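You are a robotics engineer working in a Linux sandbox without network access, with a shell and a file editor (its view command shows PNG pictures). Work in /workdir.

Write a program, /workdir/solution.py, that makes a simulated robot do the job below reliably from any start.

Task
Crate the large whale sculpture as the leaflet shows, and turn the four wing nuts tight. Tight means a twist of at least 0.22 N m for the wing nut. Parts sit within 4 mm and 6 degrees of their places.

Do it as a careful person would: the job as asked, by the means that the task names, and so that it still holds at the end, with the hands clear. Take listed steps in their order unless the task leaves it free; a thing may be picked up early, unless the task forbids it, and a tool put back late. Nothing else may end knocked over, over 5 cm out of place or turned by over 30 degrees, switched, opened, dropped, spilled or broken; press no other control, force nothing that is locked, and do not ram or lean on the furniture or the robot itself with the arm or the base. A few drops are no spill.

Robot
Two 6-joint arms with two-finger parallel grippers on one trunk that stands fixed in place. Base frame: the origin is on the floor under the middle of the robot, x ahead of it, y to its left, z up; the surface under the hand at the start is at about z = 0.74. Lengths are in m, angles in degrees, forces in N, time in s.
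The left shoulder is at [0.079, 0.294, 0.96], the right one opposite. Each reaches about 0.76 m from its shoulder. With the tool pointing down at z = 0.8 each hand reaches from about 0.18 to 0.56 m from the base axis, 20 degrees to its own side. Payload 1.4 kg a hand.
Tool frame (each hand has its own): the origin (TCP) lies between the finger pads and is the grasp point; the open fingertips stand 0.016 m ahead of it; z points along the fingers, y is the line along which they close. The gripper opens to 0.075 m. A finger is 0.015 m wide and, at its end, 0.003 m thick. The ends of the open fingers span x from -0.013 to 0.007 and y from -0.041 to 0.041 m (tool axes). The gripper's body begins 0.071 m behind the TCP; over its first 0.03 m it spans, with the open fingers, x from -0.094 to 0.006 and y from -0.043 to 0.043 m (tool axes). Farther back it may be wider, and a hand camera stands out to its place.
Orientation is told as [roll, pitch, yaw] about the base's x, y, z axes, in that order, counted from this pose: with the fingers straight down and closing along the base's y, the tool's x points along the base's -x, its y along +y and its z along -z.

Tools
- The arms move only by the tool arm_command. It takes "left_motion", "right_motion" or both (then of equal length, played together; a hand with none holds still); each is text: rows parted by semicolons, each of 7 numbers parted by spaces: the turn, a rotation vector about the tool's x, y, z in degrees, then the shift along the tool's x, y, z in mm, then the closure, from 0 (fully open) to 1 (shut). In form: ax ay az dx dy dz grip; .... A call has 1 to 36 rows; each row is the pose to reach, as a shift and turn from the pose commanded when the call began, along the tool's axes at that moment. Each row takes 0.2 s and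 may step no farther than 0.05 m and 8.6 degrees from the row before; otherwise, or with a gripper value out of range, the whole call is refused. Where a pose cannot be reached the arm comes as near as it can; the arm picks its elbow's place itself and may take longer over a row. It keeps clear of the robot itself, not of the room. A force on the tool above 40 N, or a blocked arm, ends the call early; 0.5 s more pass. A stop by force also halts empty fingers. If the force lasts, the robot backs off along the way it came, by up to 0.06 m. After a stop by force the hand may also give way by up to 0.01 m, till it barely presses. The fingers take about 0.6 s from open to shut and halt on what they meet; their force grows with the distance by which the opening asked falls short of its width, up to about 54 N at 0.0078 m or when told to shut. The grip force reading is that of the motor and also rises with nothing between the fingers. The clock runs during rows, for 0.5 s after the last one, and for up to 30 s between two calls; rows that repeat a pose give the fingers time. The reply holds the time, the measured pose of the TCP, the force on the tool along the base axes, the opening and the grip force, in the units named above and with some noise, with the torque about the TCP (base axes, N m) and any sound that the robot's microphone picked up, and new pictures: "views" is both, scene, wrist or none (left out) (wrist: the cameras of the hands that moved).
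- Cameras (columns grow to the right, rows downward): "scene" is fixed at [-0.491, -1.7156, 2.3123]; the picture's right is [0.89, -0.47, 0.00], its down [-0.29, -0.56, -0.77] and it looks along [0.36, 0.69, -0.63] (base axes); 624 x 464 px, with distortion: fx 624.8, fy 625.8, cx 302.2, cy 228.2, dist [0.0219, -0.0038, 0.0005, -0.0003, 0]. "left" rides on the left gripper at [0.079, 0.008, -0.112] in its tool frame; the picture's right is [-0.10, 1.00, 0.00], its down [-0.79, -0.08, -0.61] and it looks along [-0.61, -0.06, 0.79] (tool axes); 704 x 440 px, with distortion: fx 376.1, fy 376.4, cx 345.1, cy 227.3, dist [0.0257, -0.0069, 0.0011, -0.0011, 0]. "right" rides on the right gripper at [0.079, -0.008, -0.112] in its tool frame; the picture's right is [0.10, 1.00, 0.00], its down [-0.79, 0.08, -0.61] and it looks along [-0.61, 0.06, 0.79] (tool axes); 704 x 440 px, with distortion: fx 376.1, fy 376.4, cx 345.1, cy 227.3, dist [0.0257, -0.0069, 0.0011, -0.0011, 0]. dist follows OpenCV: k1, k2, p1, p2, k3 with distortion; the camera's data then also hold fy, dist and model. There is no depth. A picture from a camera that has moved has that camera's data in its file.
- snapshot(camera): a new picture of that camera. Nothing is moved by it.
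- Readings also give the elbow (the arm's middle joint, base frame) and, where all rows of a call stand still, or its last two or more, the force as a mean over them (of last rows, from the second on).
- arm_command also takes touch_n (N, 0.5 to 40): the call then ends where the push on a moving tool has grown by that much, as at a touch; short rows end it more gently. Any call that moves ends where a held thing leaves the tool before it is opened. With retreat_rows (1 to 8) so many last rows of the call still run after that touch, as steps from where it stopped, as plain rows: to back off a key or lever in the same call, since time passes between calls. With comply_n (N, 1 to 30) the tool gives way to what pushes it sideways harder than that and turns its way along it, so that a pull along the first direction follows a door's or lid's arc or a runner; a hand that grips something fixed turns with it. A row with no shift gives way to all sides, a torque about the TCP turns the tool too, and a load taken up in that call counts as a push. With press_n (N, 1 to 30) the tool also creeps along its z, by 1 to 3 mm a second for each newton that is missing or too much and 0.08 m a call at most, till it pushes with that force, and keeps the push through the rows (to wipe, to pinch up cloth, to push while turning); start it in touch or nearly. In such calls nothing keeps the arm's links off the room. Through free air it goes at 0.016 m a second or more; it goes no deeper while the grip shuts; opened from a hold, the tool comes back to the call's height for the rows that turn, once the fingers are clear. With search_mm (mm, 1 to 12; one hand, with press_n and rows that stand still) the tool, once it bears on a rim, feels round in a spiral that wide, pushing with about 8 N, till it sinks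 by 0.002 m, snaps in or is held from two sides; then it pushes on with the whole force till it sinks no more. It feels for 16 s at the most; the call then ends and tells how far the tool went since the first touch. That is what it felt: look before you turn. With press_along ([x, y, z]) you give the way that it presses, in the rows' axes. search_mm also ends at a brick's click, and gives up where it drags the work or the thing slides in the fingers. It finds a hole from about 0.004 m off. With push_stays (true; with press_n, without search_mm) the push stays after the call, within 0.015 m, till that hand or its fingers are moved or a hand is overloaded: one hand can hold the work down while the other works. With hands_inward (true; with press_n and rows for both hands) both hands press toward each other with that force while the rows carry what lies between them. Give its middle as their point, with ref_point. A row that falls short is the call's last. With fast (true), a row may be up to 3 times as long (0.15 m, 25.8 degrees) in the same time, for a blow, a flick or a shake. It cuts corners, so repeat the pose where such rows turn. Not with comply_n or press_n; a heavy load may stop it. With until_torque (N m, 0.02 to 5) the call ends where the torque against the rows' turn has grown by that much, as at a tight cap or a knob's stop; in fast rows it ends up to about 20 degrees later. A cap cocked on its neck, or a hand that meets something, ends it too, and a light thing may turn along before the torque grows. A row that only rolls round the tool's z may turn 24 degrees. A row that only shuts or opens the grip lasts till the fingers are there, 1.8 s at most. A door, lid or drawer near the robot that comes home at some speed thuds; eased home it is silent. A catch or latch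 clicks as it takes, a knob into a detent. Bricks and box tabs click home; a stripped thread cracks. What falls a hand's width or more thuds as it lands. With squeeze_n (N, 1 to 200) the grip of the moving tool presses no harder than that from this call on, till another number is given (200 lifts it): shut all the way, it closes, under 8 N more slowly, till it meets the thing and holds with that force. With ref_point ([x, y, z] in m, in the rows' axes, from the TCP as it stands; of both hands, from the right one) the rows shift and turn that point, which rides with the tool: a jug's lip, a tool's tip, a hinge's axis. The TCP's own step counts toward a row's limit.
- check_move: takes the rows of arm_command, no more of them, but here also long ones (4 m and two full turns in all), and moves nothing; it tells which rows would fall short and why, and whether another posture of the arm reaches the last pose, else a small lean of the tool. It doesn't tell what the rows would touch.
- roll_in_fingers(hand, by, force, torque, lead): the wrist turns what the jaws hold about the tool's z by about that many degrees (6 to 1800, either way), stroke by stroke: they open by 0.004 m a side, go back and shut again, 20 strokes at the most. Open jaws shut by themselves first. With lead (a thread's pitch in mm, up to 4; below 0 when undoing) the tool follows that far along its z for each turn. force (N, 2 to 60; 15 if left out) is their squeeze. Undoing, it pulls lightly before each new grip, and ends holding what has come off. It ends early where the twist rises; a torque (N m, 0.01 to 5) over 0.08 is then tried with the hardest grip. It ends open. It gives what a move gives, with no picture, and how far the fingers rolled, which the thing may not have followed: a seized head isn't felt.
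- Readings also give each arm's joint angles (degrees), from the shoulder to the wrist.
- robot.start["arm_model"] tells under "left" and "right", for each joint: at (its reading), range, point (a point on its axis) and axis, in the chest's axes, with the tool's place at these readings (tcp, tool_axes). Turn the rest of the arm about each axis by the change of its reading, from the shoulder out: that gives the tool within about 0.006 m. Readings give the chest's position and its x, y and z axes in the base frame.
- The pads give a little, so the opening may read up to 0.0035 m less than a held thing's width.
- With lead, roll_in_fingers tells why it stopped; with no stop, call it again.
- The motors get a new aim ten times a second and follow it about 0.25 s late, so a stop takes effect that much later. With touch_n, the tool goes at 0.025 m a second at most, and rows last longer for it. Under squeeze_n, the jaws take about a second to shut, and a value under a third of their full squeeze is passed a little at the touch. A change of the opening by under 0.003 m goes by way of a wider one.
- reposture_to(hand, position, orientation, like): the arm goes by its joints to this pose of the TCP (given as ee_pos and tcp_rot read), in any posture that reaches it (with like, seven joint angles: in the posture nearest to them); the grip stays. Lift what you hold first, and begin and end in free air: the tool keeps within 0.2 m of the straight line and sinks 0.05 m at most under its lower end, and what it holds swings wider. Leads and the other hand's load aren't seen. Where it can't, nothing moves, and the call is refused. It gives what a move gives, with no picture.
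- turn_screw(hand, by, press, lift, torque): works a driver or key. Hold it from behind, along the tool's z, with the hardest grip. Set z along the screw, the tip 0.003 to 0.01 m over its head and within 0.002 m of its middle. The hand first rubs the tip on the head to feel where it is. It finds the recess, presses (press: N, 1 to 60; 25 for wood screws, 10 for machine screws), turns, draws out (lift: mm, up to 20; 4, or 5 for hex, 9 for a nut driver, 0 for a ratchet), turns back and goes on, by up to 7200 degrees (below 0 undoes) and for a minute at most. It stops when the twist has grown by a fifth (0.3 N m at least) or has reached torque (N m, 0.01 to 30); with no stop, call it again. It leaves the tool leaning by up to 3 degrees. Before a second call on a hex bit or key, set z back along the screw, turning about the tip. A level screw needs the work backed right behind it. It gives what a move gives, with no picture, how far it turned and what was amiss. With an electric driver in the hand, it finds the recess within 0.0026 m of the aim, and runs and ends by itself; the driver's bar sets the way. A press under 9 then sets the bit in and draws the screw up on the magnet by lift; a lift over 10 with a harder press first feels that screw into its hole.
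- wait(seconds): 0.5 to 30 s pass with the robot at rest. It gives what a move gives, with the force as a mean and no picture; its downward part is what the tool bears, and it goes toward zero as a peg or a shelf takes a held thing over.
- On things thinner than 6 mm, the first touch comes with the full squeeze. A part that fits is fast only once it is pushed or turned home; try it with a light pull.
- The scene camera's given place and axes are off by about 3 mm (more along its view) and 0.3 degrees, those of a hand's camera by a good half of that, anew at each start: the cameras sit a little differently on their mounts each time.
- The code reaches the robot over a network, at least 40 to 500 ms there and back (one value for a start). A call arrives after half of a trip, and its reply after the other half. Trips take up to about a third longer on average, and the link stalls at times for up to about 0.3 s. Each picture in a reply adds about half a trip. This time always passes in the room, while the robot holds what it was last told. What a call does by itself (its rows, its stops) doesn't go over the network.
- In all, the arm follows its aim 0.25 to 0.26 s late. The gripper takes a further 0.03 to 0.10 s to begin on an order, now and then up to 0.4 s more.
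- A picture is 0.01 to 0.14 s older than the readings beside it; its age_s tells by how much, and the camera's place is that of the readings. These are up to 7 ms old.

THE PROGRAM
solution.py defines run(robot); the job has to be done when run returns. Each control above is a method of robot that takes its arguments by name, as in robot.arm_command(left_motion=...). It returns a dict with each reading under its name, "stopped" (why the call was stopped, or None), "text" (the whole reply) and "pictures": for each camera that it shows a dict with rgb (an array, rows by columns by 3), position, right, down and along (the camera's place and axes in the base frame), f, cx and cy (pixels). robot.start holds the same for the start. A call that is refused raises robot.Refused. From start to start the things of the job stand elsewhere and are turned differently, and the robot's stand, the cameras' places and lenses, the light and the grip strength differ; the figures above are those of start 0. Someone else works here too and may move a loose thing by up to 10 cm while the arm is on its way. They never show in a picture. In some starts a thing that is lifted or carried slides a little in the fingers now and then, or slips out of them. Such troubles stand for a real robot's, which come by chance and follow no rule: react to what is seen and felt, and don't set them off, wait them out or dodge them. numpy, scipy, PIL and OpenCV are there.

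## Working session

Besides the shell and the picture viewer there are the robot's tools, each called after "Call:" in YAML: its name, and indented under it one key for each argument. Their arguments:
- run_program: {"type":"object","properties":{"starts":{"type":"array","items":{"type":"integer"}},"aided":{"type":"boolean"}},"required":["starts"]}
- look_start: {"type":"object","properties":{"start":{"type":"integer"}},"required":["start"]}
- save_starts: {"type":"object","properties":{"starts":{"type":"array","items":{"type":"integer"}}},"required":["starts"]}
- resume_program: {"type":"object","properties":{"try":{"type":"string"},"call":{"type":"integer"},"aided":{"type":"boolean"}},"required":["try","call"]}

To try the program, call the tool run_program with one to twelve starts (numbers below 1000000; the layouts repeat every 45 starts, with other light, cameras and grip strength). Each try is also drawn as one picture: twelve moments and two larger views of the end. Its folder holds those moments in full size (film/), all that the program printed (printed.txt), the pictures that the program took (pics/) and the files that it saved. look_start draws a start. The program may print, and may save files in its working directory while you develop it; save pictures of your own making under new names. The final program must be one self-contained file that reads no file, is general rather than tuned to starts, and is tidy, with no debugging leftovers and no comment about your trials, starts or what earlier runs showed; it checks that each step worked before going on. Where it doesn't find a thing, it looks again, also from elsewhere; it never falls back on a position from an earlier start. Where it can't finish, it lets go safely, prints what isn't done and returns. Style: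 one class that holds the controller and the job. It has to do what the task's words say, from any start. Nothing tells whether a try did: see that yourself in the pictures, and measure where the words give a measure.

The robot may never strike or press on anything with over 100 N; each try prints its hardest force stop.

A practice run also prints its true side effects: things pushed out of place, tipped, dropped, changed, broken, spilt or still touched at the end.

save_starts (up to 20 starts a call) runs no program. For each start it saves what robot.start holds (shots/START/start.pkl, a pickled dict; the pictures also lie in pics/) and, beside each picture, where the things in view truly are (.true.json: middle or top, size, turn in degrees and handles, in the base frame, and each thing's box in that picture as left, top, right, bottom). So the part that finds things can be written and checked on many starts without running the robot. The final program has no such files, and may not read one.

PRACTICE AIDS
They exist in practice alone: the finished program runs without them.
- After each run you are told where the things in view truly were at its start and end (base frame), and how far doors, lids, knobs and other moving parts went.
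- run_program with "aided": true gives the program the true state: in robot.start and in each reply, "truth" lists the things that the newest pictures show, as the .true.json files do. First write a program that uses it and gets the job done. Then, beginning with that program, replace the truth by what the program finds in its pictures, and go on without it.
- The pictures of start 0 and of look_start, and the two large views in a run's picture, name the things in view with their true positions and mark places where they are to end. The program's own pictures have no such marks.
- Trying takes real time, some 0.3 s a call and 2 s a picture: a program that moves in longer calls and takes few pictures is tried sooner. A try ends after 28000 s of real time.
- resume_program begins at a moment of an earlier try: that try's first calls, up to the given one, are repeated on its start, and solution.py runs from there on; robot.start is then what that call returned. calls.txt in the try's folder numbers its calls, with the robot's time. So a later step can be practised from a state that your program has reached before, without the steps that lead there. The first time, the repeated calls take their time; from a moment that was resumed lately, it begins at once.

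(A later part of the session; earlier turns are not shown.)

```bash
cd /workdir && cat src/f_arm.py && sed -n 1,330p src/g_job.py
```

```text
# ---------------------------------------------------------------- the arms

LIMITS = np.radians([[-142, 167], [-82, 112], [32, 169], [-82, 82], [8, 172], [-115, 115]]).T   # where it follows truly
STIFFNESS = np.array([80.0, 80.0, 80.0, 12.0, 10.0, 10.0])       # N m a radian
# An arm's errors, as (expected, standard deviation): each joint's offset, a share that changes from posture to posture,
# its play, its give per N m and its play under weight; then the nudge of the arm's root and that of its tool.
ERRORS = [(np.zeros(6), np.radians([1.0, 1.0, 1.0, 3.0, 3.0, 3.0])),
          (np.zeros(6), np.radians([0.08, 0.08, 0.08, 0.12, 0.12, 0.12])),
          (np.radians([0.11, 0.05, 0.03, 0.03, 0.03, 0.03]), np.radians(np.full(6, 0.04))),
          (np.radians([0.0, 0.04, 0.04, 0.4, 0.3, 0.3]), np.radians([0.001, 0.03, 0.05, 0.15, 0.2, 0.2])),
          (np.radians([0.0, 0.0, 0.0, 0.1, 0.14, 0.05]), np.radians([0.001, 0.001, 0.001, 0.1, 0.06, 0.06])),
          (np.zeros(6), np.r_[np.array([10, 10, 5]) * MM, np.radians([0.3, 0.3, 0.3])]),
          (np.zeros(6), np.r_[np.full(3, 2.5 * MM), np.radians([0.25, 0.25, 0.25])])]
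ARM_STATES = 6 * len(ERRORS)
LOCAL, ROOT, TOOL = slice(6, 12), slice(30, 36), slice(36, 42)


def about(axis, angle):
    T = np.zeros(np.shape(angle) + (4, 4))
    i, j = (axis + 1) % 3, (axis + 2) % 3
    T[..., axis, axis] = T[..., 3, 3] = 1
    T[..., i, i] = T[..., j, j] = np.cos(angle)
    T[..., j, i] = np.sin(angle)
    T[..., i, j] = -T[..., j, i]
    return T


def shoulder(side):
    return np.array([0.06, -0.3 * side, 0.96])


def chain(side, q):
    """The frames after each joint and the tool's, in the robot's frame; side is 1 on the right and -1 on the left."""
    steps = ((shoulder(side), 2, side), ((0.02, 0, 0), 1, 1), ((0, 0, 0.264), 1, 1), ((-0.06, 0, 0.245), 1, 1),
             ((0, 0, 0.074), 0, side), ((0, 0, 0), 1, 1))
    frames = [np.eye(4)]
    for k, (step, axis, sign) in enumerate(steps):
        joint = about(axis, sign * q[..., k])
        joint[..., :3, 3] = step
        frames.append(frames[-1] @ joint)
    return frames[1:] + [frames[-1] @ pose((0.044, 0.1663 * side, 0), np.array([[1, 0, 0], [0, 0, side], [0, -side, 0]]))]


def joint_axes(side, frames):
    """Each joint's point and direction."""
    axes = [sign * F[..., :3, axis] for F, axis, sign in zip(frames, (2, 1, 1, 1, 0, 1), (side, 1, 1, 1, side, 1))]
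    return np.stack([F[..., :3, 3] for F in frames[:6]], -2), np.stack(axes, -2)


def jacobian(side, frames):
    """How the joints nudge the tool, in its own axes."""
    points, axes = joint_axes(side, frames)
    R, p = frames[6][:3, :3], frames[6][:3, 3]
    return np.vstack([(np.cross(axes, p - points) @ R).T, (axes @ R).T])


def joints_for(side, T):
    """The joint angles that put the tool at T; the elbow is straight where T is out of reach."""
    w = apply(T, (-0.044, 0, -0.1663)) - shoulder(side)
    q1 = np.arctan2(w[..., 1], w[..., 0])
    z = (about(2, -q1) @ T)[..., :3, 2]
    q5 = np.arccos(np.clip(side * z[..., 1], -1, 1))
    pitch = wrap(np.arctan2(z[..., 0], z[..., 2]) - np.pi / 2) + np.pi / 2
    out, up = np.hypot(w[..., 0], w[..., 1]) - 0.02 - 0.074 * np.sin(pitch), w[..., 2] - 0.074 * np.cos(pitch)
    upper, fore = 0.264, np.hypot(0.06, 0.245)
    bend = np.arccos(np.clip((out ** 2 + up ** 2 - upper ** 2 - fore ** 2) / (2 * upper * fore), -1, 1))
    q2 = np.arctan2(out, up) - np.arctan2(fore * np.sin(bend), upper + fore * np.cos(bend))
    q3 = bend + np.arctan2(0.06, 0.245)
    x = (about(0, -side * q5) @ about(1, -pitch) @ about(2, -q1) @ T)[..., :3, 0]
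    return np.stack([side * q1, q2, q3, pitch - q2 - q3, q5, np.arctan2(-x[..., 2], x[..., 0])], -1)


def within_range(side, q):
    """The posture within the joints' range that puts the tool nearest to where q puts it."""
    goal, weights = chain(side, q)[6], np.repeat([1 / MM, 5 / DEG], 3)
    q, held = q.copy(), np.zeros(6, bool)
    while (beyond := np.clip(q, *LIMITS) - q).any():
        worst = np.abs(beyond).argmax()
        q[worst], held[worst] = np.clip(q, *LIMITS)[worst], True
        for _ in range(3):
            frames = chain(side, q)
            A = (jacobian(side, frames) * weights[:, None])[:, ~held]
            q[~held] += np.linalg.solve(A.T @ A + 100 * np.eye(A.shape[1]), A.T @ (offset(frames[6], goal) * weights))
    return q


def weight_torques(side, frames, load=0.0):
    """The torque on each joint from the arm's own weight and from a load in newtons."""
    points, axes = joint_axes(side, frames)
    links = (points[..., 1:4, :] + points[..., 2:5, :]) / 2
    places = [*np.moveaxis(links, -2, 0), points[..., 4, :], apply(frames[6], (-0.035, 0, -0.1)), frames[6][..., :3, 3]]
    torques = 0
    for place, newtons, last in zip(places, (12.8, 8.8, 4.4, 3.4, 7.8, load), (1, 2, 3, 4, 5, 5)):
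        arm = place[..., None, :] - points
        torques = torques + newtons * (arm[..., 0] * axes[..., 1] - arm[..., 1] * axes[..., 0]) * (np.arange(6) <= last)
    return torques


def friction(side, q):
    """How far each moving joint trails its aim; the shoulder's friction grows with its load."""
    load = abs(weight_torques(side, chain(side, q))[1])
    return np.radians([0.18, 0.12 + 0.055 * load, 0.33, 0.26, 0.22, 0.28])


def strain(q, margin=2):
    """How awkward a posture is: infinite beyond the joints' range, and growing toward its ends."""
    room = np.minimum(q - LIMITS[0], LIMITS[1] - q) / DEG
    cost = (np.maximum(1 - room / (10, 10, 18, 7, 30, 10), 0) ** 2).sum(-1)
    return np.where(room.min(-1) > margin, cost, np.inf)


def finger_bodies(width):
    """The corners of the convex pieces of the fingers and of the gripper's body, in the tool's frame."""
    pieces = ([(6.5, 16, 0, 3), (-5, 16, 0, 3), (-29, -10, 0.5, 7), (7, -10, 0.5, 7)],
              [(7, -10, 0.5, 7), (-29, -10, 0.5, 7), (-55, -36, 1.5, 17), (-55, -61, 2, 25), (8.5, -61, 2, 25), (8, -51, 2, 25)],
              [(-55, -36, 1.5, 17), (-96, -51, 2, 25), (-96, -61, 2, 25), (-55, -61, 2, 25)])
    bodies = [np.array([(x, s * (width / MM / 2 + y), z) for x, z, *faces in piece for y in faces]) * MM
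              for piece in pieces for s in (1, -1)]
    return bodies + [np.array([(x, y, z) for x in (7, -97) for y in (-half, half) for z in levels]) * MM
                     for half, levels in ((43, (-71, -86)), (37, (-61, -71)))]


def fingertip_shape():
    """The outline of the open fingers' ends as the hand's camera sees it."""
    pieces = block(rectangle(100, 90, -45), -86, -80)
    for s in (1, -1):
        line = np.array([(7, 44.6, -10), (6.5, 40.3, 16.5), (6.5, 37.5, 16), (-4.5, 37.5, 16), (-27, 37.5, -10)]) * (1, s, 1)
        pieces += [piece for a, b in zip(line, line[1:]) for piece in edge(a, b, EX, -EZ)]
    return make_shape(pieces, 1.5)


def tool_turn(heading, tilt, yaw=0.0):
    """The tool's axes when it leans by tilt toward the heading and is rolled by yaw; all in degrees."""
    return turn(EZ * heading * DEG) @ turn(EY * -tilt * DEG) @ turn(EZ * yaw * DEG) * (-1, 1, -1)


def lookouts(side):
    """Postures well above the bench from which to search it."""
    poses = [pose(shoulder(side) + (radius, 0, height), tool_turn(0, tilt, yaw)) for radius in (0.26, 0.34, 0.42, 0.5)
             for height in (0.0, 0.07, 0.14) for tilt in (-12, 4, 20, 35) for yaw in (-70, -35, 0, 35, 70)]
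    postures = joints_for(side, np.array(poses))
    postures = postures[strain(postures) < 0.3]
    return np.concatenate([postures + np.eye(6)[0] * heading * DEG for heading in range(-60, 70, 14)])


def hand_balls(side):
    """Balls that cover the hand: middle, radius and the finger (1, -1, or 0 for none) that each moves with."""
    balls = []
    for z, edge_x, thick in ((14.4, -6.5, 3.2), (9, -11.5, 4), (2, -18, 5), (-7, -26, 6.5), (-19, -38, 11), (-33, -52, 17),
                             (-48, -80, 24)):
        r = thick / 2
        for x in np.linspace(7 - r, edge_x + r, int((7 - edge_x - thick) / max(4.5, 1.4 * r)) + 2):
            balls += [(x, s * r, z, r, s) for s in (1, -1)]
    balls += [(x, y, -73, 15, 0) for x in (-4, -30, -57, -84) for y in (-32, -11, 11, 32)]
    balls += [(-46, 0, z, 34, 0) for z in (-110, -145, -180)] + [(x, -4 * side, -119, 8, 0) for x in (0, 20, 40, 58)]
    return np.array(balls + [(83, -8 * side, -118, 17, 0)]) * (MM, MM, MM, MM, 1)


def spread_hand(balls, width):
    """Middles and radii of the hand's balls at an opening."""
    return balls[:, :3] + np.multiply.outer(width, balls[:, 4:] * EY / 2), balls[:, 3]


def arm_balls(frames):
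    """Middles and radii of balls that cover the upper arm, the forearm and the wrist."""
    links = ((1, [(0, 0, 160, 40), (0, 0, 210, 40)]),
             (2, [(0, 0, 0, 50), (-55, 33, 32, 47), (-55, -33, 32, 47), (-60, 0, 85, 41), (-58, 0, 140, 41), (-62, 0, 195, 43),
                  (-58, 0, 250, 54)]),
             (4, [(0, 0, 0, 36), (-70, 0, 0, 46)]))
    middles = [apply(frames[k], np.array(balls)[:, :3] * MM) for k, balls in links]
    return np.concatenate(middles, -2), np.array([ball[3] for _, balls in links for ball in balls]) * MM


# ---------------------------------------------------------------- the controller and the job

BENCH = np.array([[-260, -600], [268, 580]]) * MM       # where the loose parts may lie
OPEN = 0.075
STANDOFF = 0.035                                        # how far back along the fingers a grasp begins
PLAY = 0.011                                            # how much wider than a part the fingers come to it
FELL_SHORT = "it fell short"
SQUEEZE = 30                                            # the cost of a grasp at which the hand may brush something
PARKED = np.radians([-8, -22, 106, 78, 90, 0])
AROUND_NUT = 0.052                                      # the opening at which the fingers pass round a nut's wings
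TIGHT = 0.4                                             # N m beyond a nut's running twist; the job asks for 0.22
ROLL = 12 * DEG                                         # how far a flat part leans as it is fed into its seat
# How it is fed in by its two low corners: the rows that each stage takes; the corners' heights, their gaps to the side wall
# and the first one's gap to the end wall (mm); the share of the roll; the first one's push on the end wall, on the side wall
# and downward, and the second one's on the side wall and downward (N).
DIP = np.array([(0, 6.0, 14.0, 3, 3.0, 2.5, 1.0, 0.0, 0.0, 0.0, 0.0, 0.0),
                (2, 2.0, 10.0, 3, 3.0, 2.5, 1.0, 0.0, 0.0, 0.0, 0.0, 0.0),
                (2, -1.5, 7.0, 3, 3.0, 2.5, 1.0, 0.0, 0.0, 0.8, 0.0, 0.0),
                (1, -1.5, 7.0, 3, 3.0, 2.5, 1.0, 0.0, 0.0, 0.8, 0.0, 0.0),
                (2, -3.5, 5.5, 0, 2.5, 2.5, 1.0, 0.0, 1.8, 0.8, 0.0, 0.0),
                (1, -3.5, 5.5, 0, 2.5, 2.5, 1.0, 0.0, 1.8, 0.8, 0.0, 0.0),
                (2, -4.0, 5.0, 0, 2.5, 2.5, 1.0, 0.0, 0.6, 1.2, 0.0, 0.0),
                (2, -4.0, 5.0, 0, 2.5, 0.0, 1.0, 1.8, 0.4, 0.4, 0.0, 0.0),
                (1, -4.0, 5.0, 0, 2.5, 0.0, 1.0, 1.8, 0.4, 0.4, 0.0, 0.0),
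                (3, -4.0, -1.5, 0, 2.5, 0.0, 1.0, 0.8, 0.4, 0.6, 0.0, 0.6),
                (2, -4.0, -3.5, 0, 0.0, 0.0, 1.0, 0.4, 0.4, 0.6, 1.5, 0.7),
                (1, -4.0, -3.5, 0, 0.0, 0.0, 1.0, 0.4, 0.4, 0.6, 1.5, 0.7),
                (3, -6.0, -6.0, 0, 0.0, 0.0, 0.5, 0.0, 0.4, 1.0, 0.4, 1.0),
                (3, -12.0, -12.0, 0, 0.0, 0.0, 0.0, 0.0, 0.0, 0.7, 0.0, 0.7),
                (1, -12.0, -12.0, 0, 0.0, 0.0, 0.0, 0.0, 0.0, 0.7, 0.0, 0.7)])
NO_MOVE = Record(cost=np.inf)


def cheaper(*moves):
    return min(moves, key=lambda move: move.cost)


class Crater:
    def __init__(self, robot):
        self.robot, self.kit, self.room, self.stand = robot, make_kit(), room_shape(), stand_shape()
        self.steps = make_steps(self.kit)
        self.arms = [Record(name=name, side=side, at=k * ARM_STATES, balls=hand_balls(side), q=None, play=np.zeros(6),
                            sag=np.zeros(6), grip=0.0, held=None, mat=None, lookouts=lookouts(side))
                     for k, (name, side) in enumerate((("left", -1), ("right", 1)))]
        self.left, self.right = self.arms
        self.x = np.tile(np.concatenate([mean for mean, _ in ERRORS]), 2)
        self.P = np.diag(np.tile(np.concatenate([sd for _, sd in ERRORS]), 2) ** 2)
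        for axis, (where, doubt) in enumerate(((0.46, 0.07), (-0.07, 0.08), (0.74 - TABLE * MM, 0.004))):
            both = [arm.at + ROOT.start + axis for arm in self.arms]
            self.x[both] = -where
            self.P[np.ix_(both, both)] += doubt ** 2
        self.things, self.ghosts, self.floor = [], [], TABLE * MM
        self.base = self.add_thing(self.kit.base, pose(), np.zeros((6, 6)))
        self.read(robot.start)
        for arm in self.arms:
            arm.aim = chain(arm.side, arm.q)[6]
            self.find_mount(arm, robot.start["pictures"][arm.name])

    # ------------------------------------------------------------ readings and the filter

    def call(self, control, **arguments):
        reply = getattr(self.robot, control)(**arguments)
        self.read(reply)
        return reply

    def read(self, reply):
        """Takes in the readings; the joint angles are rounded, so the tool's pose is used to refine them."""
        for arm in self.arms:
            q = np.radians(np.delete(reply[arm.name + "_joint angles"], 2))
            R = Rotation.from_euler("xyz", reply[arm.name + "_tcp_rot"], degrees=True).as_matrix() * (-1, 1, -1)
            frames = chain(arm.side, q)
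            weights = np.repeat([1 / (0.05 * MM), 1 / (0.03 * DEG)], 3)
            A = np.vstack([jacobian(arm.side, frames) * weights[:, None], np.eye(6) * weights[3]])
            miss = offset(frames[6], pose(reply[arm.name + "_ee_pos"], R)) * weights
            q = q + np.linalg.lstsq(A, np.r_[miss, np.zeros(6)], rcond=None)[0]
            if arm.q is not None:
                self.note_motion(arm, q - arm.q)
            arm.q, arm.width = q, reply[arm.name + "_gripper_width"]
            arm.force = np.array(reply.get(arm.name + "_mean force", reply[arm.name + "_wrist_force"]))
            arm.torque = np.array(reply[arm.name + "_torque"])
            arm.posture = {key: [float(value) for value in reply[arm.name + reading]] for key, reading in
                           (("position", "_ee_pos"), ("orientation", "_tcp_rot"), ("like", "_joint angles"))}

    def note_motion(self, arm, step):
        """The joints' play is taken up against the motion, and what held only for the last posture fades."""
        step = np.where(np.abs(step) > 0.06 * DEG, step, 0)
        arm.play = np.clip(arm.play - step / (0.3 * DEG), -1, 1)
        keep, local = np.exp(-norm(step) / (40 * DEG)), np.arange(LOCAL.start, LOCAL.stop) + arm.at
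        self.x[local] *= keep
        self.P[local] *= keep
        self.P[:, local] *= keep
        self.P[local, local] += (1 - keep ** 2) * ERRORS[1][1] ** 2

    def add_thing(self, part, T, cov):
        thing = Record(part=part, at=len(self.P), arm=None, seat=None, rack=None, lost=False, stopovers=0,
                       grudges=np.zeros(2 * len(part.grasps)))
        self.P = np.pad(self.P, (0, 6))
        self.things.append(thing)
        self.reset(thing, T, cov)
        return thing

    def reset(self, thing, T, cov, arm=None):
        """Forgets what was known of the thing's pose; T is in the tool's frame if an arm holds it."""
        own = slice(thing.at, thing.at + 6)
        self.P[own], self.P[:, own] = 0, 0
        self.P[own, own] = cov
        thing.T, thing.arm = T, arm

    def joint_errors(self, arm, q):
        """How far the joints are from their readings, and what each of the filter's terms adds to that."""
        torque = weight_torques(arm.side, chain(arm.side, q), arm.held.part.weight if arm.held else 0.0)
        terms = np.stack(np.broadcast_arrays(1.0, 1.0, arm.play, torque, np.tanh(torque / 0.05)), -2)
        return (terms * self.x[arm.at:arm.at + ROOT.start].reshape(5, 6)).sum(-2), terms

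    def root(self, arm):
        errors = self.x[arm.at:][ROOT]
        return shifted(swung(pose(), errors[3:], shoulder(arm.side)), errors[:3])

    def frames(self, arm, q=None):
        """The true frames of the arm's joints and of its tool at the readings q."""
        q = arm.q if q is None else q
        root = self.root(arm)
        frames = [root @ F for F in chain(arm.side, q + self.joint_errors(arm, q)[0])]
        return frames[:6] + [nudge(frames[6], self.x[arm.at:][TOOL])]

    def tool(self, arm, q=None):
        return self.frames(arm, q)[6]

    def readings_for(self, arm, T):
        """The readings at which the tool is truly at T; not finite where it cannot get there."""
        q = joints_for(arm.side, inv(self.root(arm)) @ T @ inv(nudge(pose(), self.x[arm.at:][TOOL])))
        return q - self.joint_errors(arm, q)[0]

    def tool_jacobian(self, arm):
        """How the filter's state nudges the tool, in its own axes."""
        frames, H = self.frames(arm), np.zeros((6, len(self.P)))
        own = H[:, arm.at:arm.at + ARM_STATES]
        own[:, :ROOT.start] = np.tile(jacobian(arm.side, frames), 5) * self.joint_errors(arm, arm.q)[1].ravel()
        own[:, ROOT] = adjoint(inv(frames[6]) @ pose(frames[0][:3, 3]))
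        own[:, TOOL] = np.eye(6)
        return H

    def where(self, thing):
        return self.tool(thing.arm) @ thing.T if thing.arm else thing.T

    def sight_jacobian(self, arm, thing):
        """How the filter's state nudges the thing as the arm's camera sees it, in the thing's axes."""
        H = np.zeros((6, len(self.P)))
        H[:, thing.at:thing.at + 6] = np.eye(6)
        if thing.arm is not arm:
            H -= adjoint(inv(self.where(thing)) @ self.tool(arm)) @ self.tool_jacobian(arm)
            if thing.arm:
                H += adjoint(inv(thing.T)) @ self.tool_jacobian(thing.arm)
        return H

    def update(self, H, S, step, info):
        """The Kalman update for a sighting whose nudge had the covariance S and came out as step."""
        gain = np.linalg.solve(S, H @ self.P).T
        change = gain @ step
        self.P = self.P - gain @ (S - np.linalg.inv(np.linalg.inv(S) + info)) @ gain.T
        self.P = (self.P + self.P.T) / 2
        self.x = self.x + change[:len(self.x)]
        for thing in self.things:
            thing.T = nudge(thing.T, change[thing.at:thing.at + 6])

    # ------------------------------------------------------------ seeing

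    def find_mount(self, arm, picture):
        """Finds where the camera sits on the hand from the open fingers in its picture."""
        u, _, v = np.linalg.svd(np.c_[picture["right"], picture["down"], picture["along"]])
        view, shape, doubt = make_view(picture), fingertip_shape(), spread(2.2, 0.01)
        view.T = inv(arm.aim) @ pose(picture["position"], u @ v)
        start = climb(lambda tries, blur: self.support([view], shape, tries, blur), pose(), doubt, (6, 4, 2, 1))[0]
        fit = fit_shape([view], shape, pose(), doubt, (), (4, 3, 2), start)
        arm.mount = view.T = inv(fit.T) @ view.T if fit.share > 0.7 else view.T
        arm.lens = Record(f=view.f, c=view.c, dist=view.dist, free=view.free & 1 - silhouette(view, finger_bodies(0), 12))

    def picture(self, arm):
        """A new view from the arm's camera, with the robot's own parts masked."""
        for _ in range(4):
            before = np.array([a.q for a in self.arms])
            reply = self.call("arm_command", views="wrist", **{arm.name + "_motion": f"0 0 0 0 0 0 {arm.grip:.3f}"})
            if np.abs([a.q for a in self.arms] - before).max() < 0.2 * DEG:
                break
        view = make_view(reply["pictures"][arm.name])
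        view.arm = arm
        view.T = self.tool(arm) @ arm.mount
        bodies = [apply(self.tool(arm), corners) for corners in finger_bodies(arm.width)]
        view.free &= 1 - silhouette(view, bodies, 5)
        other = self.other(arm)
        middles, radii = self.balls(other, other.q, other.width)
        view.free &= 1 - silhouette(view, middles[:, None] + radii[:, None, None] * CUBE * 0.85, 6)
        rows, columns = np.indices(view.free.shape)
        rays = np.dstack([(np.dstack([columns, rows]) - view.c) / view.f, np.ones(rows.shape)]) @ view.T[:3, :3].T
        view.free &= ~self.under_platform(arm, view.T[:3, 3], rays)
        return view

    def under_platform(self, arm, eyes, rays):
        """Which downward rays meet the robot's own platform, which stands out over the bench."""
        x, _, z = apply(self.root(arm), PLATFORM_EDGE)
        return (rays[..., 2] < 0) & (eyes[..., 2] > z) & ((x - eyes[..., 0]) * rays[..., 2] < (z - eyes[..., 2]) * rays[..., 0])

    def other(self, arm):
        return self.right if arm is self.left else self.left

    def scenery(self, *but):
        return [(t.part.shape, self.where(t)) for t in self.things if not any(t is b for b in but)]

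    def track(self, view, thing, least=0.6, start=None):
        """Fits a thing to the newest view; if enough of its edges are there, the filter learns from it."""
        arm, shape = view.arm, thing.part.shape
        view.T = self.tool(arm) @ arm.mount
        T, others, H = self.where(thing), self.scenery(thing), self.sight_jacobian(arm, thing)
        S = H @ self.P @ H.T + spread(0.08, 0.03)
        points, tangents = visible_edges(view, shape, T, others)
        if len(points) < 12:
            return Record(found=False, share=0.0, seen=0.0)
        J = pixel_jacobian(view, points, trace(view, points, tangents, T)[1], T)
        doubt = np.sqrt(((J @ S) * J).sum(1).mean())
        fits = [fit_shape([view], shape, T, S, others, (5, 3, 2, 2) if doubt > 1 else (3, 2, 2), start)]
        if start is None and fits[0].share < 0.92:
            cov = 4 * S + spread(0.3, 0.03)
            sizes, ways = np.linalg.eigh(np.linalg.cholesky(cov).T @ J.T @ J @ np.linalg.cholesky(cov) / len(J))
            ways = (np.linalg.cholesky(cov) @ ways / np.sqrt(np.maximum(sizes, 1))).T[-3:]
            starts = [nudge(T, way * pixels_off) for way in ways for pixels_off in (3, -3)]
            mask = view.free & 1 - self.cover(view, thing)
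            blurs = [blur for blur in (8, 4, 2) if blur < 3 * max(doubt, 0.7)] + [1]
            starts.append(climb(lambda tries, blur: self.support([view], shape, tries, blur, [mask]), T, cov, blurs)[0])
            fits += [fit_shape([view], shape, T, cov, others, (3, 2, 2), start) for start in starts]
        for fit in fits:
            fit.step = offset(T, fit.T)
            fit.surprise = fit.step @ np.linalg.solve(S, fit.step)
        fit = max(fits, key=lambda f: f.share - 0.001 * f.surprise)
        fit.found = fit.share > least + 0.002 * fit.surprise and fit.seen > 10
        if fit.found:
            if fit.surprise > 25:
                self.doubt(arm, thing, fit.surprise / 12)
                return self.track(view, thing, least, fit.T)
            info = fit.info * min(1.0, (100 / fit.seen) ** 0.5) * fit.share ** 6
            self.update(H, S, fit.step, info @ np.linalg.inv(np.eye(6) + spread(0.05, 0.02) @ info))
        return fit

    def doubt(self, arm, thing, factor):
        """Widens the filter's doubt about an arm and a thing after a sighting that it did not expect, though not beyond
        the doubt about the arm that it began with."""
        scale, own = np.ones(len(self.P)), slice(arm.at, arm.at + ARM_STATES)
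        scale[own] = scale[thing.at:thing.at + 6] = factor ** 0.5
        self.P = self.P * np.outer(scale, scale)
        first = np.concatenate([sd for _, sd in ERRORS])
        first[ROOT][:3] = 0.1
        self.P -= self.P[:, own] @ np.linalg.solve(self.P[own, own] + np.diag(first ** 2) * factor / (factor - 1), self.P[own])

    def cover(self, view, thing):
        """The mask of the things that are nearer to the camera than this one, or stand on it."""
        eye = view.T[:3, 3]
        far = np.inf if thing is self.base else norm(apply(self.where(thing), thing.part.shape.middle) - eye)
        bodies = [apply(T, corners) for shape, T in self.scenery(thing, self.base) for corners in shape.corners]
        return silhouette(view, [body for body in bodies if norm(body.mean(0) - eye) < far])

    @staticmethod
    def support(views, shape, tries, blur, masks=None):
        """How well the views bear out the shape's edges at each of the poses in tries."""
        found = [edge_support(v, shape, tries, blur, masks and masks[k]) for k, v in enumerate(views)]
        strength, number = np.sum(found, 0)
        return strength / (number + 0.25)

    def colours(self, view):
        """Masks of the bench's green mat and of the parts' colours, judged against the mat's own tint."""
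        if not hasattr(view, "masks"):
            red, blue, light = tints(view)
            green = (red < -0.04) & (blue < 0.06) & (light > 3.6) & (view.free > 0)
            if green.sum() > 20000 or view.arm.mat is None:
                view.arm.mat = [np.median(image[green]) for image in (red, blue, light)]
            red, blue, light = red - view.arm.mat[0], blue - view.arm.mat[1], light - view.arm.mat[2]
            masks = dict(mat=(red < 0.09) & (blue < 0.1) & (light > -1.0) & (light < 0.5),
                         wood=(red > 0.14) & (blue < 0.1) & (red < 0.95), red=red > 0.62,
                         grey=(red > 0.08) & (red < 0.5) & (blue > -0.08 + 0.2 * red))
            view.masks = {name: mask.astype(np.uint8) & view.free for name, mask in masks.items()}
            view.masks["mat"] = cv2.erode(view.masks["mat"], np.ones((5, 5), np.uint8))
        return view.masks

    def detect(self, views, part, rests, area, count=1, but=(), level=TABLE * MM):
        """Searches the views for parts of one kind that rest in the area and are not yet known; the best come first."""
        shape, others = part.shape, self.scenery(*but)
        pitch = float(np.clip(norm(shape.half) / 12, 3.5 * MM, 7 * MM))
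        bodies = [body for s, P in others for corners in s.corners if (body := apply(P, corners))[:, 2].max() > level + 2 * MM]
        blank = [view.free & 1 - silhouette(view, bodies, 1) for view in views]
        tries = []
        for rest in rests:
            reach = norm(apply(rest, np.vstack(shape.corners))[:, :2]).max()
            period = part.period if rest is part.rests[0] else 2 * np.pi
            yaws = np.arange(0, period, np.clip(1.5 * pitch / reach, 3 * DEG, 15 * DEG))
            tries.append(self.plausible(views, blank, part, grid(area, pitch, level), about(2, yaws) @ rest))
        tries = np.concatenate(tries)
        scores = np.zeros((len(views), len(tries)))
        for k, (view, mask) in enumerate(zip(views, blank)):
            own = self.colour_votes([view], [mask], part, apply(tries, shape.core[:10]))[0] > 0.45
            if own.any():
                strength, number = edge_support(view, shape, tries[own], 3, mask, 60)
                scores[k, own] = (strength - 0.3 * number) / (number + 0.3)
        total, found = (np.maximum(scores, 0) ** 2).sum(0), []
        for _ in range(4 * count + 6 if len(tries) else 0):
            best = total.argmax()
            if total[best] < 0.01 or sum(fit.share > 0.85 for fit in found) >= count:
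                break
            T, k = tries[best], scores[:, best].argmax()
            total[norm(offset(T, tries) / np.repeat([2.5 * pitch, 0.5], 3)) < 1] = 0
            fits = [self.refine(views[k:k + 1], part, T, pitch, others, blank[k:k + 1])]
            if T[2, 2] < 0.999:
                fits.append(self.refine(views, part, fits[0], pitch, others, blank))
            fit = max((self.rate(views, blank, part, T, others) for T in fits), key=lambda f: f.merit)
            rivals = [f for f in found if distance(shape, apply(inv(f.T) @ fit.T, shape.core)).min() < 1 * MM]
            if fit.share > 0.78 and fit.merit > max([8] + [f.merit for f in rivals]):
                found = [f for f in found if not any(f is rival for rival in rivals)] + [fit]
                if fit.share > 0.85:
                    total[distance(shape, apply(inv(fit.T) @ tries, shape.core[:8])).min(1) < 4 * MM] = 0
        return sorted(found, key=lambda f: -f.merit)[:count]

    def colour_votes(self, views, blank, part, points):
        """For sets of points within a part: the best share of its colour in any view, and the worst share of mat."""
        votes = []
        for view, mask in zip(views, blank):
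            at = cells(view, project(view, points))
            masks = self.colours(view)
            votes.append([(masks[part.colour][at] & mask[at]).mean(-1), masks["mat"][at].mean(-1)])
        return np.max(votes, 0)

    def plausible(self, views, blank, part, places, turns):
```

```bash
cd /workdir && grep "twist" runs/043_start172/trace.txt | sed -n '1,60p' | cut -c1-170; grep -n "nut" src/d_parts.py | head -30
```

```text
[530 1221] twist 6.2 0 -0.11 [ 2.6 -1.  -3.1] [0.3 0.3 0.1] F [-3.  2.  0.] w 2.2
[531 1224] twist 6.2 30 -0.15 [ 3.7 -0.1 -4.3] [-0.2  1.6 -0.2] F [ 6. -0.  3.] w 2.2
[534 1229] twist 5.6 0 -0.14 [-1.1 -0.8  0.3] [ 0.2  0.1 -0.8] F [-1.  2.  0.] w 13.8
[535 1232] twist 5.6 30 0.00 [-0.3  0.5 -0.4] [0.  0.7 0.1] F [-2.  0.  0.] w 13.8
[537 1236] twist 5.1 0 -0.13 [ 1.3 -0.6 -3.5] [0.4 0.2 0.1] F [-2.  1.  0.] w 2.6
[538 1239] twist 5.1 30 -0.07 [ 1.5  0.5 -3.8] [-0.3  1.2 -0.1] F [5. 0. 3.] w 2.6
[541 1244] twist 4.6 0 -0.03 [-1.2 -1.   0.9] [-0.2 -0.1 -0.4] F [-0.  1.  0.] w 13.5
[542 1247] twist 4.6 30 -0.02 [-0.   1.1 -0.2] [-0.2  0.4  0.1] F [-2.  2. -0.] w 13.6
[544 1251] twist 4.1 0 -0.11 [ 0.3 -0.8  0.7] [-0.   0.3 -0.4] F [-3.  4.  0.] w 13.7
[545 1254] twist 4.1 30 -0.01 [ 2.2  1.  -1. ] [-0.2  1.1  0.1] F [-2.  0.  0.] w 13.7
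[547 1258] twist 3.7 0 -0.13 [ 2.3 -1.5 -4.6] [0.5 0.3 0.5] F [-1.  0.  1.] w 2.7
[548 1261] twist 3.7 30 -0.07 [ 2.2  0.5 -4.8] [-0.3  1.4 -0.2] F [ 4. -0.  4.] w 2.7
[551 1267] twist 3.1 0 -0.08 [-2.  -1.   1.3] [ 0.3 -0.2 -0.4] F [-2.  3. -0.] w 13.7
[552 1270] twist 3.1 30 0.00 [-1.   1.2  0.7] [-0.1  0.4  0.2] F [-2. -1.  0.] w 13.7
[555 1275] twist 2.6 0 -0.04 [0.5 0.4 1. ] [-0.3  0.2 -0.2] F [-1.  1. -0.] w 13.4
[556 1278] twist 2.6 30 -0.04 [ 1.4  0.4 -0.5] [-0.3  1.2  0.1] F [ 2. -1.  1.] w 13.5
[558 1282] twist 2.2 0 -0.11 [ 1.9 -0.4 -4.2] [0.1 0.5 0.2] F [-2.  1.  1.] w 2.8
[559 1285] twist 2.2 30 0.04 [ 2.4  0.6 -4.5] [-0.4  1.5 -0.3] F [-3.  1.  0.] w 2.8
[562 1291] twist 1.7 0 -0.13 [-1.8 -0.5  2. ] [-0.2  0.  -0.4] F [-3.  4. -0.] w 13.7
[563 1292] twist 1.7 11 0.02 [-1.7 -2.   1.5] [-0.6 -0.1 -0. ] F [ 3. -3.  1.] w 13.7
[564 1294] twist 1.7 22 0.03 [-1.1  0.4  1.7] [-0.6  0.4  0.2] F [-1. -0.  0.] w 13.7
[565 1295] twist 1.7 30 -0.07 [-0.9  0.9  1.1] [-0.1  0.7  0.6] F [ 2. -2.  2.] w 13.7
[567 1300] twist 1.2 0 -0.07 [ 1.7 -0.4  1. ] [-0.2  0.4 -0.2] F [-1.  2. -0.] w 13.6
[568 1302] twist 1.2 11 -0.02 [ 2.4 -0.3  0.4] [-0.9  0.9 -0. ] F [ 1. -2.  0.] w 13.7
[569 1303] twist 1.2 22 0.03 [2.4 0.7 0.3] [-0.6  1.1  0.1] F [-2.  2.  0.] w 13.7
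[570 1304] twist 1.2 30 -0.12 [ 2.8  1.1 -0.6] [-0.3  1.2  0.1] F [ 5. -1.  4.] w 13.7
[573 1310] twist 0.7 0 -0.08 [ 0.6 -0.1  2.1] [-0.2  0.1 -0. ] F [-3.  4. -0.] w 13.7
[574 1311] twist 0.7 7 0.03 [ 1.4 -0.7  1.3] [-0.7  0.2 -0. ] F [ 0. -1.  0.] w 13.8
[575 1313] twist 0.7 14 0.07 [ 1.3 -0.2  1. ] [-0.8  0.7  0.1] F [ 1. -2. -1.] w 13.8
[576 1314] twist 0.7 21 0.00 [2.  0.3 0.9] [-0.4  1.   0.3] F [-4.  2. -0.] w 13.8
[577 1316] twist 0.7 28 0.01 [2.2 0.6 0.8] [0.  1.3 0.4] F [-5.  1. -2.] w 13.8
[578 1317] twist 0.7 30 0.04 [2.5 0.5 0.3] [-0.2  1.2  0.2] F [-2. -1. -1.] w 13.8
[580 1321] twist 0.3 0 -0.15 [ 4.2 -0.4 -3.9] [0.2 0.2 0.5] F [-2.  0.  1.] w 2.6
[581 1322] twist 0.3 7 0.19 [ 3.8 -2.3 -3.9] [-1.   0.5  0.2] F [-2. -2.  2.] w 2.7
[582 1323] twist 0.3 8 0.17 [ 4.  -2.3 -3.7] [-1.   0.7  0.1] F [-2. -1.  2.] w 2.7
[583 1324] twist 0.3 9 0.23 [ 3.6 -2.3 -3.8] [-1.   0.7 -0.2] F [-3. -1.  2.] w 2.7
[584 1325] twist 0.3 10 0.31 [ 3.7 -2.3 -3.6] [-1.2  0.9 -0.6] F [-1. -1.  2.] w 2.8
[585 1326] twist 0.3 11 0.32 [ 3.7 -2.5 -3.6] [-1.3  1.1 -0.8] F [-3. -0.  2.] w 2.8
[586 1327] twist 0.3 12 0.42 [ 3.5 -2.5 -3.8] [-1.4  1.1 -0.9] F [-0. -3.  2.] w 2.8
[590 1333] twist 0.0 0 -0.24 [1.1 3.2 2.1] [-0.9  0.3  0.9] F [-2.  3. -0.] w 22.4
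[591 1334] twist 0.0 7 0.19 [ 4.4 -2.1 -3.8] [-0.5  0.7  0.2] F [-2. -0.  1.] w 2.9
[592 1335] twist 0.0 8 0.17 [ 4.3 -2.1 -4.2] [-1.   0.8 -0.1] F [-1. -1.  2.] w 2.9
[593 1336] twist 0.0 9 0.20 [ 4.1 -2.2 -3.8] [-1.   1.  -0.2] F [-3. -1.  2.] w 2.9
[594 1337] twist 0.0 10 0.26 [ 4.2 -2.6 -3.9] [-1.   1.  -0.3] F [-2. -1.  2.] w 2.9
[595 1338] twist 0.0 11 0.32 [ 4.3 -2.5 -3.8] [-1.1  1.2 -0.8] F [-2. -1.  3.] w 2.9
[596 1340] twist 0.0 12 0.43 [ 3.9 -2.7 -3.7] [-0.8  1.3 -0.7] F [-2. -2.  2.] w 3.0
[600 1345] twist 0.1 0 -0.17 [ 3.8  0.1 -3.3] [0.  0.6 0.8] F [-3.  2. -0.] w 2.8
[601 1346] twist 0.1 7 0.22 [ 5.7 -1.2 -5.3] [-0.7  1.   0.3] F [-2. -2.  1.] w 3.1
[602 1347] twist 0.1 8 0.29 [ 5.5 -1.5 -5.5] [-0.8  1.1  0.1] F [ 0. -3.  2.] w 3.1
[603 1348] twist 0.1 9 0.25 [ 5.9 -1.3 -5.2] [-0.9  1.2 -0.2] F [-2. -2.  2.] w 3.1
[604 1349] twist 0.1 10 0.28 [ 5.6 -1.5 -5.2] [-1.3  1.3 -0.5] F [-3. -0.  2.] w 3.2
[605 1350] twist 0.1 11 0.33 [ 5.9 -1.8 -5.1] [-1.3  1.5 -0.5] F [-3. -0.  3.] w 3.2
[606 1352] twist 0.1 12 0.47 [ 5.6 -2.1 -5.2] [-1.2  1.6 -0.9] F [-3. -2.  4.] w 3.3
[610 1357] twist 0.1 0 -0.12 [ 3.  -0.6 -2.4] [0.1 0.5 0.6] F [-1. -1.  1.] w 2.7
[611 1359] twist 0.1 7 0.13 [ 4.1 -1.1 -3.9] [-1.   0.6  0. ] F [-2. -2.  1.] w 2.7
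[612 1360] twist 0.1 8 0.19 [ 4.1 -1.3 -4. ] [-1.3  0.8  0. ] F [-2. -0.  2.] w 2.8
[613 1361] twist 0.1 9 0.23 [ 4.  -1.2 -4.1] [-1.   0.8 -0.4] F [-1. -1.  2.] w 2.8
[614 1362] twist 0.1 10 0.29 [ 4.2 -1.2 -4. ] [-1.1  0.8 -0.6] F [-2. -2.  2.] w 2.8
[615 1363] twist 0.1 11 0.36 [ 4.1 -1.3 -4. ] [-1.5  1.1 -0.8] F [-3. -1.  2.] w 2.9
[616 1364] twist 0.1 12 0.43 [ 4.4 -1.7 -4. ] [-1.4  1.2 -1. ] F [-2. -1.  2.] w 3.2
13:NUT_TRAVEL = (106.9, 100.7)  # the height of a nut's foot where the thread starts, and on the lid
88:def nut_shape():
191:    kit.nut = make_part(
192:        "nut", nut_shape(), "grey", twins=[EZ], snug=(0.6, 0.6, 1, 2, 2, 10),
221:            "wing nuts": [seat(kit.nut, x, y, NUT_TRAVEL[0], 0, ROD_TOP) for x, y in RODS]}
```

```bash
cd /workdir && for s in 169 171 179 215 147 162 205 137 153; do echo == $s; grep -h "twist\|STROKE\|STOPPED\|tight" runs/043_start$s/trace.txt | sed -n '/STROKE/,$p' | awk '{ if ($3=="twist") { if ($6>0.3) printf " %s/%s(w%s)", $5,$6,$NF; t=1 } else if ($3=="STOPPED") { printf " STOP[%s]", ($0 ~ /left the tool/ ? "slip":"x") } else { printf "\n%s", substr($0,1,110) } }' | cut -c1-420; echo; done
```

```text
== 169

[590 1250] STROKE right (63.0 -118.0 106.9|0.0 0.0 57.1) 110 tilt 50 STOP[slip] 4/0.34(w13.8) 5/0.37(w13.8) 6/0.49(w13.8)
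[711 1489] tight [  63.1 -118.1  101. ] F [ 2.  1. -1.] w 51.7
[735 1537] STROKE left (-63.0 118.0 106.9|0.0 0.0 39.0) 165 tilt 10 14/0.52(w3.0) 22/0.40(w7.4) 23/0.38(w7.0) 24/0.36(w7.1) STOP[slip] 15/0.34(w3.0) 16/0.37(w3.6) 17/0.41(w4.2) 15/0.36(w3.2) 16/0.38(w3.7) 17/0.47(w4.0) 16/0.40(w4.0) 17/0.42(w3.9) STOP[slip] 15/0.36(w2.7) 16/0.38(w3.4) 17/0.37(w4.2) 18/0.40(w4.5) 19/0.38(w4.7) 20/0.41(w5.3) 21/0.40(w5.4) 22/0.34(w5.8) STOP[slip] STOP[slip] 21/0.31(w4.9) STOP[slip] STO
[914 1832] tight [-63.  118.1 100.2] F [ 2. -1. -0.] w 52.0
[914 1832] TROUBLE RuntimeError('a nut is not yet down and tight') advance
[914 1832] STROKE left (-63.0 118.1 100.2|-0.1 -0.0 173.8) 165 tilt 10 15/0.40(w3.0) 16/0.41(w3.5) 15/0.42(w3.2) 15/0.36(w3.1) 16/0.50(w3.6) 15/0.33(w3.1) 16/0.36(w3.4) 17/0.42(w4.0) 18/0.39(w4.6) 19/0.38(w4.9) 20/0.37(w5.4) 21/0.38(w6.0) 22/0.37(w6.0) 23/0.34(w6.1) 24/0.31(w6.8) 25/0.33(w6.9) STOP[slip] 22/0.32(w4.9) STOP[slip] 21/0.34(w5.0) 22/0.34(w5.3) 23/0.32(w5.5) STOP[slip] STOP[slip] 21/0.33(w4.8) 22/0.33(w5.
[1167 2200] tight [-62.6 118.   99.5] F [-3.  0. -1.] w 51.7
[1167 2200] TROUBLE RuntimeError('a nut is not yet down and tight') advance
[1167 2200] STROKE left (-62.6 118.0 99.5|-0.4 -0.1 167.0) 165 tilt 10 21/0.35(w5.0) 22/0.31(w5.8) 23/0.33(w5.7) STOP[slip] 22/0.31(w5.1) STOP[slip] 22/0.31(w4.9) STOP[slip] STOP[slip] STOP[slip] 21/0.31(w5.3) 22/0.39(w5.4) STOP[slip] 22/0.34(w5.1) STOP[slip] STOP[slip] 21/0.33(w4.9) 22/0.34(w5.3) 24/0.34(w5.5)

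== 171

[553 1154] STROKE right (63.0 -118.0 106.9|0.0 0.0 24.1) 155 tilt 35 21/0.40(w13.5) 22/0.42(w13.6) 23/0.42(w13.6)
[620 1277] tight [  63.2 -117.7   99.9] F [ 2. -0. -0.] w 51.9
[642 1324] STROKE right (-63.0 -118.0 106.9|0.0 0.0 14.9) 165 tilt 0 11/0.36(w13.8) 12/0.33(w13.8) 13/0.54(w13.8)
[697 1437] tight [ -63.8 -117.4  100.8] F [ 0. -0. -1.] w 51.9
[719 1477] STROKE right (-63.0 118.0 106.9|0.0 0.0 -127.9) 165 tilt 5 14/0.49(w14.1)
[775 1591] tight [-63.2 118.1 101.2] F [ 0.  0. -1.] w 51.9 STOP[x] STOP[x]
[813 1670] STROKE right (63.0 118.0 106.9|0.0 0.0 48.0) 135 tilt 45 STOP[x] STOP[x]
[838 1710] tight [ 63.  118.  100.7] F [ 1.  1. -0.] w 52.1

== 179

[549 1270] STROKE right (63.0 -118.0 106.9|0.0 0.0 -39.2) 135 tilt 45 27/0.45(w13.8) 7/0.68(w33.4)
[638 1441] tight [  63.2 -118.2  101.6] F [2. 1. 0.] w 52.3
[659 1486] STROKE left (63.0 118.0 106.9|0.0 0.0 24.0) 125 tilt 50 17/0.50(w34.0) 20/0.34(w34.0) 21/0.36(w34.0) 22/0.60(w34.0) 23/0.55(w34.0) 24/0.65(w34.0) 25/0.73(w34.1)
[756 1673] tight [ 62.9 118.  100. ] F [-2.  0. -0.] w 52.5
[777 1712] STROKE right (-63.0 -118.0 106.9|0.0 0.0 83.3) 165 tilt 0 22/0.46(w14.0)
[832 1840] tight [ -63.1 -117.8  101.5] F [ 1.  0. -1.] w 51.8
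[853 1884] STROKE left (-63.0 118.0 106.9|0.0 0.0 -128.5) 165 tilt 5 14/0.38(w13.7) 15/0.50(w13.7)
[908 2006] tight [-63.  118.1  99.3] F [-1.  0. -1.] w 51.8

== 215

[538 1120] STROKE right (63.0 -118.0 106.9|0.0 0.0 63.2) 155 tilt 35 15/0.43(w13.8)
[601 1249] tight [  63.  -118.2  101.4] F [ 2.  0. -0.] w 51.7
[628 1299] STROKE right (63.0 118.0 106.9|0.0 0.0 -21.5) 120 tilt 45 17/0.48(w13.8) 18/0.34(w13.8) 19/0.52(w13.9) 20/0.39(w13.9) 21/0.48(w13.9)
[718 1458] tight [ 63.1 118.4 100.6] F [ 3.  2. -0.] w 51.9
[744 1508] STROKE right (-63.0 -118.0 106.9|0.0 0.0 -115.1) 165 tilt 0 4/0.43(w13.9) 5/0.48(w13.9) 6/0.50(w13.9)
[813 1639] tight [ -63.  -118.   100.7] F [-0.  0. -1.] w 52.1
[836 1684] STROKE right (-63.0 118.0 106.9|0.0 0.0 89.8) 165 tilt 5 7/0.60(w14.2)
[894 1804] tight [-62.9 118.  100.8] F [-2. -1. -1.] w 52.1

== 147

[513 1230] STROKE right (63.0 -118.0 106.9|0.0 0.0 -65.5) 155 tilt 30 7/0.55(w14.2)
[570 1356] tight [  62.9 -118.   100.7] F [ 0.  0. -1.] w 52.1
[594 1410] STROKE right (63.0 118.0 106.9|0.0 0.0 144.4) 125 tilt 45 STOP[x] STOP[x] STOP[slip] 8/0.43(w21.7)
[732 1672] tight [ 62.8 118.1 100.8] F [ 1.  0. -1.] w 51.7
[756 1725] STROKE right (-63.0 118.0 106.9|0.0 0.0 101.0) 165 tilt 5 9/0.32(w14.1) 10/0.38(w14.1) 11/0.49(w14.1)
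[825 1869] tight [-63.1 118.1 101.5] F [-3. -2. -1.] w 52.2
[846 1916] STROKE right (-63.0 -118.0 106.9|0.0 0.0 -108.3) 165 tilt 0 11/0.44(w13.8) 12/0.47(w13.8)
[902 2048] tight [ -63.5 -117.6  101.2] F [ 0.  0. -1.] w 51.9

== 162

[547 1286] STROKE right (63.0 -118.0 106.9|0.0 0.0 -62.9) 155 tilt 45 31/0.32(w13.6) 0/0.41(w18.5)
[617 1442] tight [  63.1 -118.   101.3] F [-1.  1. -0.] w 52.0
[640 1492] STROKE left (63.0 118.0 106.9|0.0 0.0 -13.0) 110 tilt 50 14/0.37(w13.7) 22/0.74(w4.5) STOP[slip] 7/0.31(w34.0) 22/0.52(w3.4) 1/0.77(w21.2)
[765 1738] tight [ 63.1 117.9 100.4] F [ 3. -2.  0.] w 52.3
[786 1778] STROKE right (-63.0 -118.0 106.9|0.0 0.0 74.4) 165 tilt 0 22/0.83(w14.0)
[842 1912] tight [ -63.2 -117.7  101.7] F [ 0.  0. -1.] w 52.0
[872 1972] STROKE left (-63.0 118.0 106.9|0.0 0.0 -29.5) 165 tilt 20 28/0.33(w13.9) 29/0.36(w13.9) 30/0.46(w14.0)
[932 2109] tight [-62.9 118.   99.3] F [-0. -0. -1.] w 52.2

== 205

[576 1154] STROKE right (63.0 -118.0 106.9|0.0 0.0 -59.2) 145 tilt 45 29/0.33(w14.0) 2/0.42(w30.9)
[638 1274] tight [  63.  -118.   101.1] F [ 0.  0. -1.] w 52.1
[659 1313] STROKE right (-63.0 -118.0 106.9|0.0 0.0 67.4) 165 tilt 0 22/0.51(w13.9)
[715 1432] tight [ -63.1 -117.7  100.2] F [ 0. -0. -1.] w 51.9
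[739 1472] STROKE right (-63.0 118.0 106.9|0.0 0.0 -11.4) 165 tilt 15 1/0.34(w13.9) 2/0.43(w13.9)
[797 1591] tight [-62.9 118.  100.7] F [ 0.  0. -0.] w 52.2
[822 1646] STROKE right (63.0 118.0 106.9|0.0 0.0 36.0) 105 tilt 45 21/0.39(w13.5) 7/0.68(w34.4)
[929 1835] tight [ 63.  118.  100.5] F [ 2.  1. -0.] w 52.3

== 137

[539 1276] STROKE right (63.0 118.0 106.9|0.0 0.0 -27.2) 135 tilt 45 21/0.41(w13.7) 22/0.45(w13.7) 23/0.35(w14.0) 24/0.39(w14.0) 25/0.42(w14.1) 26/0.34(w14.7) 27/0.31(w14.8) 0/0.42(w17.2)
[623 1424] tight [ 62.9 118.   99.6] F [-0.  0. -1.] w 52.0
[644 1465] STROKE right (-63.0 118.0 106.9|0.0 0.0 -82.1) 165 tilt 5 17/0.35(w14.1) 18/0.46(w14.1)
[709 1598] tight [-63.3 118.1 101. ] F [ 0.  0. -1.] w 51.7
[733 1641] STROKE right (63.0 -118.0 106.9|0.0 0.0 -93.7) 165 tilt 20 0/0.38(w14.7) 1/0.56(w14.2)
[794 1768] tight [  63.1 -118.1  100. ] F [-2.  1. -1.] w 52.0
[814 1804] STROKE right (-63.0 -118.0 106.9|0.0 0.0 -18.1) 165 tilt 0 0/0.31(w14.3) 1/0.58(w14.3)
[873 1924] tight [ -62.9 -118.   100.4] F [-0. -0. -1.] w 51.8

== 153

[530 1109] STROKE right (63.0 -118.0 106.9|0.0 0.0 74.9) 155 tilt 45 17/0.39(w13.7) 18/0.46(w13.7)
[608 1252] tight [  63.  -117.7  100.8] F [ 2.  1. -0.] w 52.0
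[629 1292] STROKE left (63.0 118.0 106.9|0.0 0.0 2.6) 125 tilt 50 23/0.75(w34.3) 25/0.34(w34.3) 16/0.59(w13.9)
[720 1463] tight [ 63.2 118.2 100.5] F [ 2. -1. -0.] w 52.4
[742 1510] STROKE right (-63.0 -118.0 106.9|0.0 0.0 -91.2) 165 tilt 0 1/0.35(w14.2) 2/0.36(w14.0) 3/0.47(w14.0)
[800 1631] tight [ -63.2 -118.2  100.4] F [ 0.  0. -1.] w 52.1
[823 1674] STROKE left (-63.0 118.0 106.9|0.0 0.0 -129.7) 165 tilt 5 14/0.37(w13.6) 15/0.46(w13.6)
[881 1794] tight [-63.  118.1  99.6] F [-2.  2. -1.] w 52.0
```

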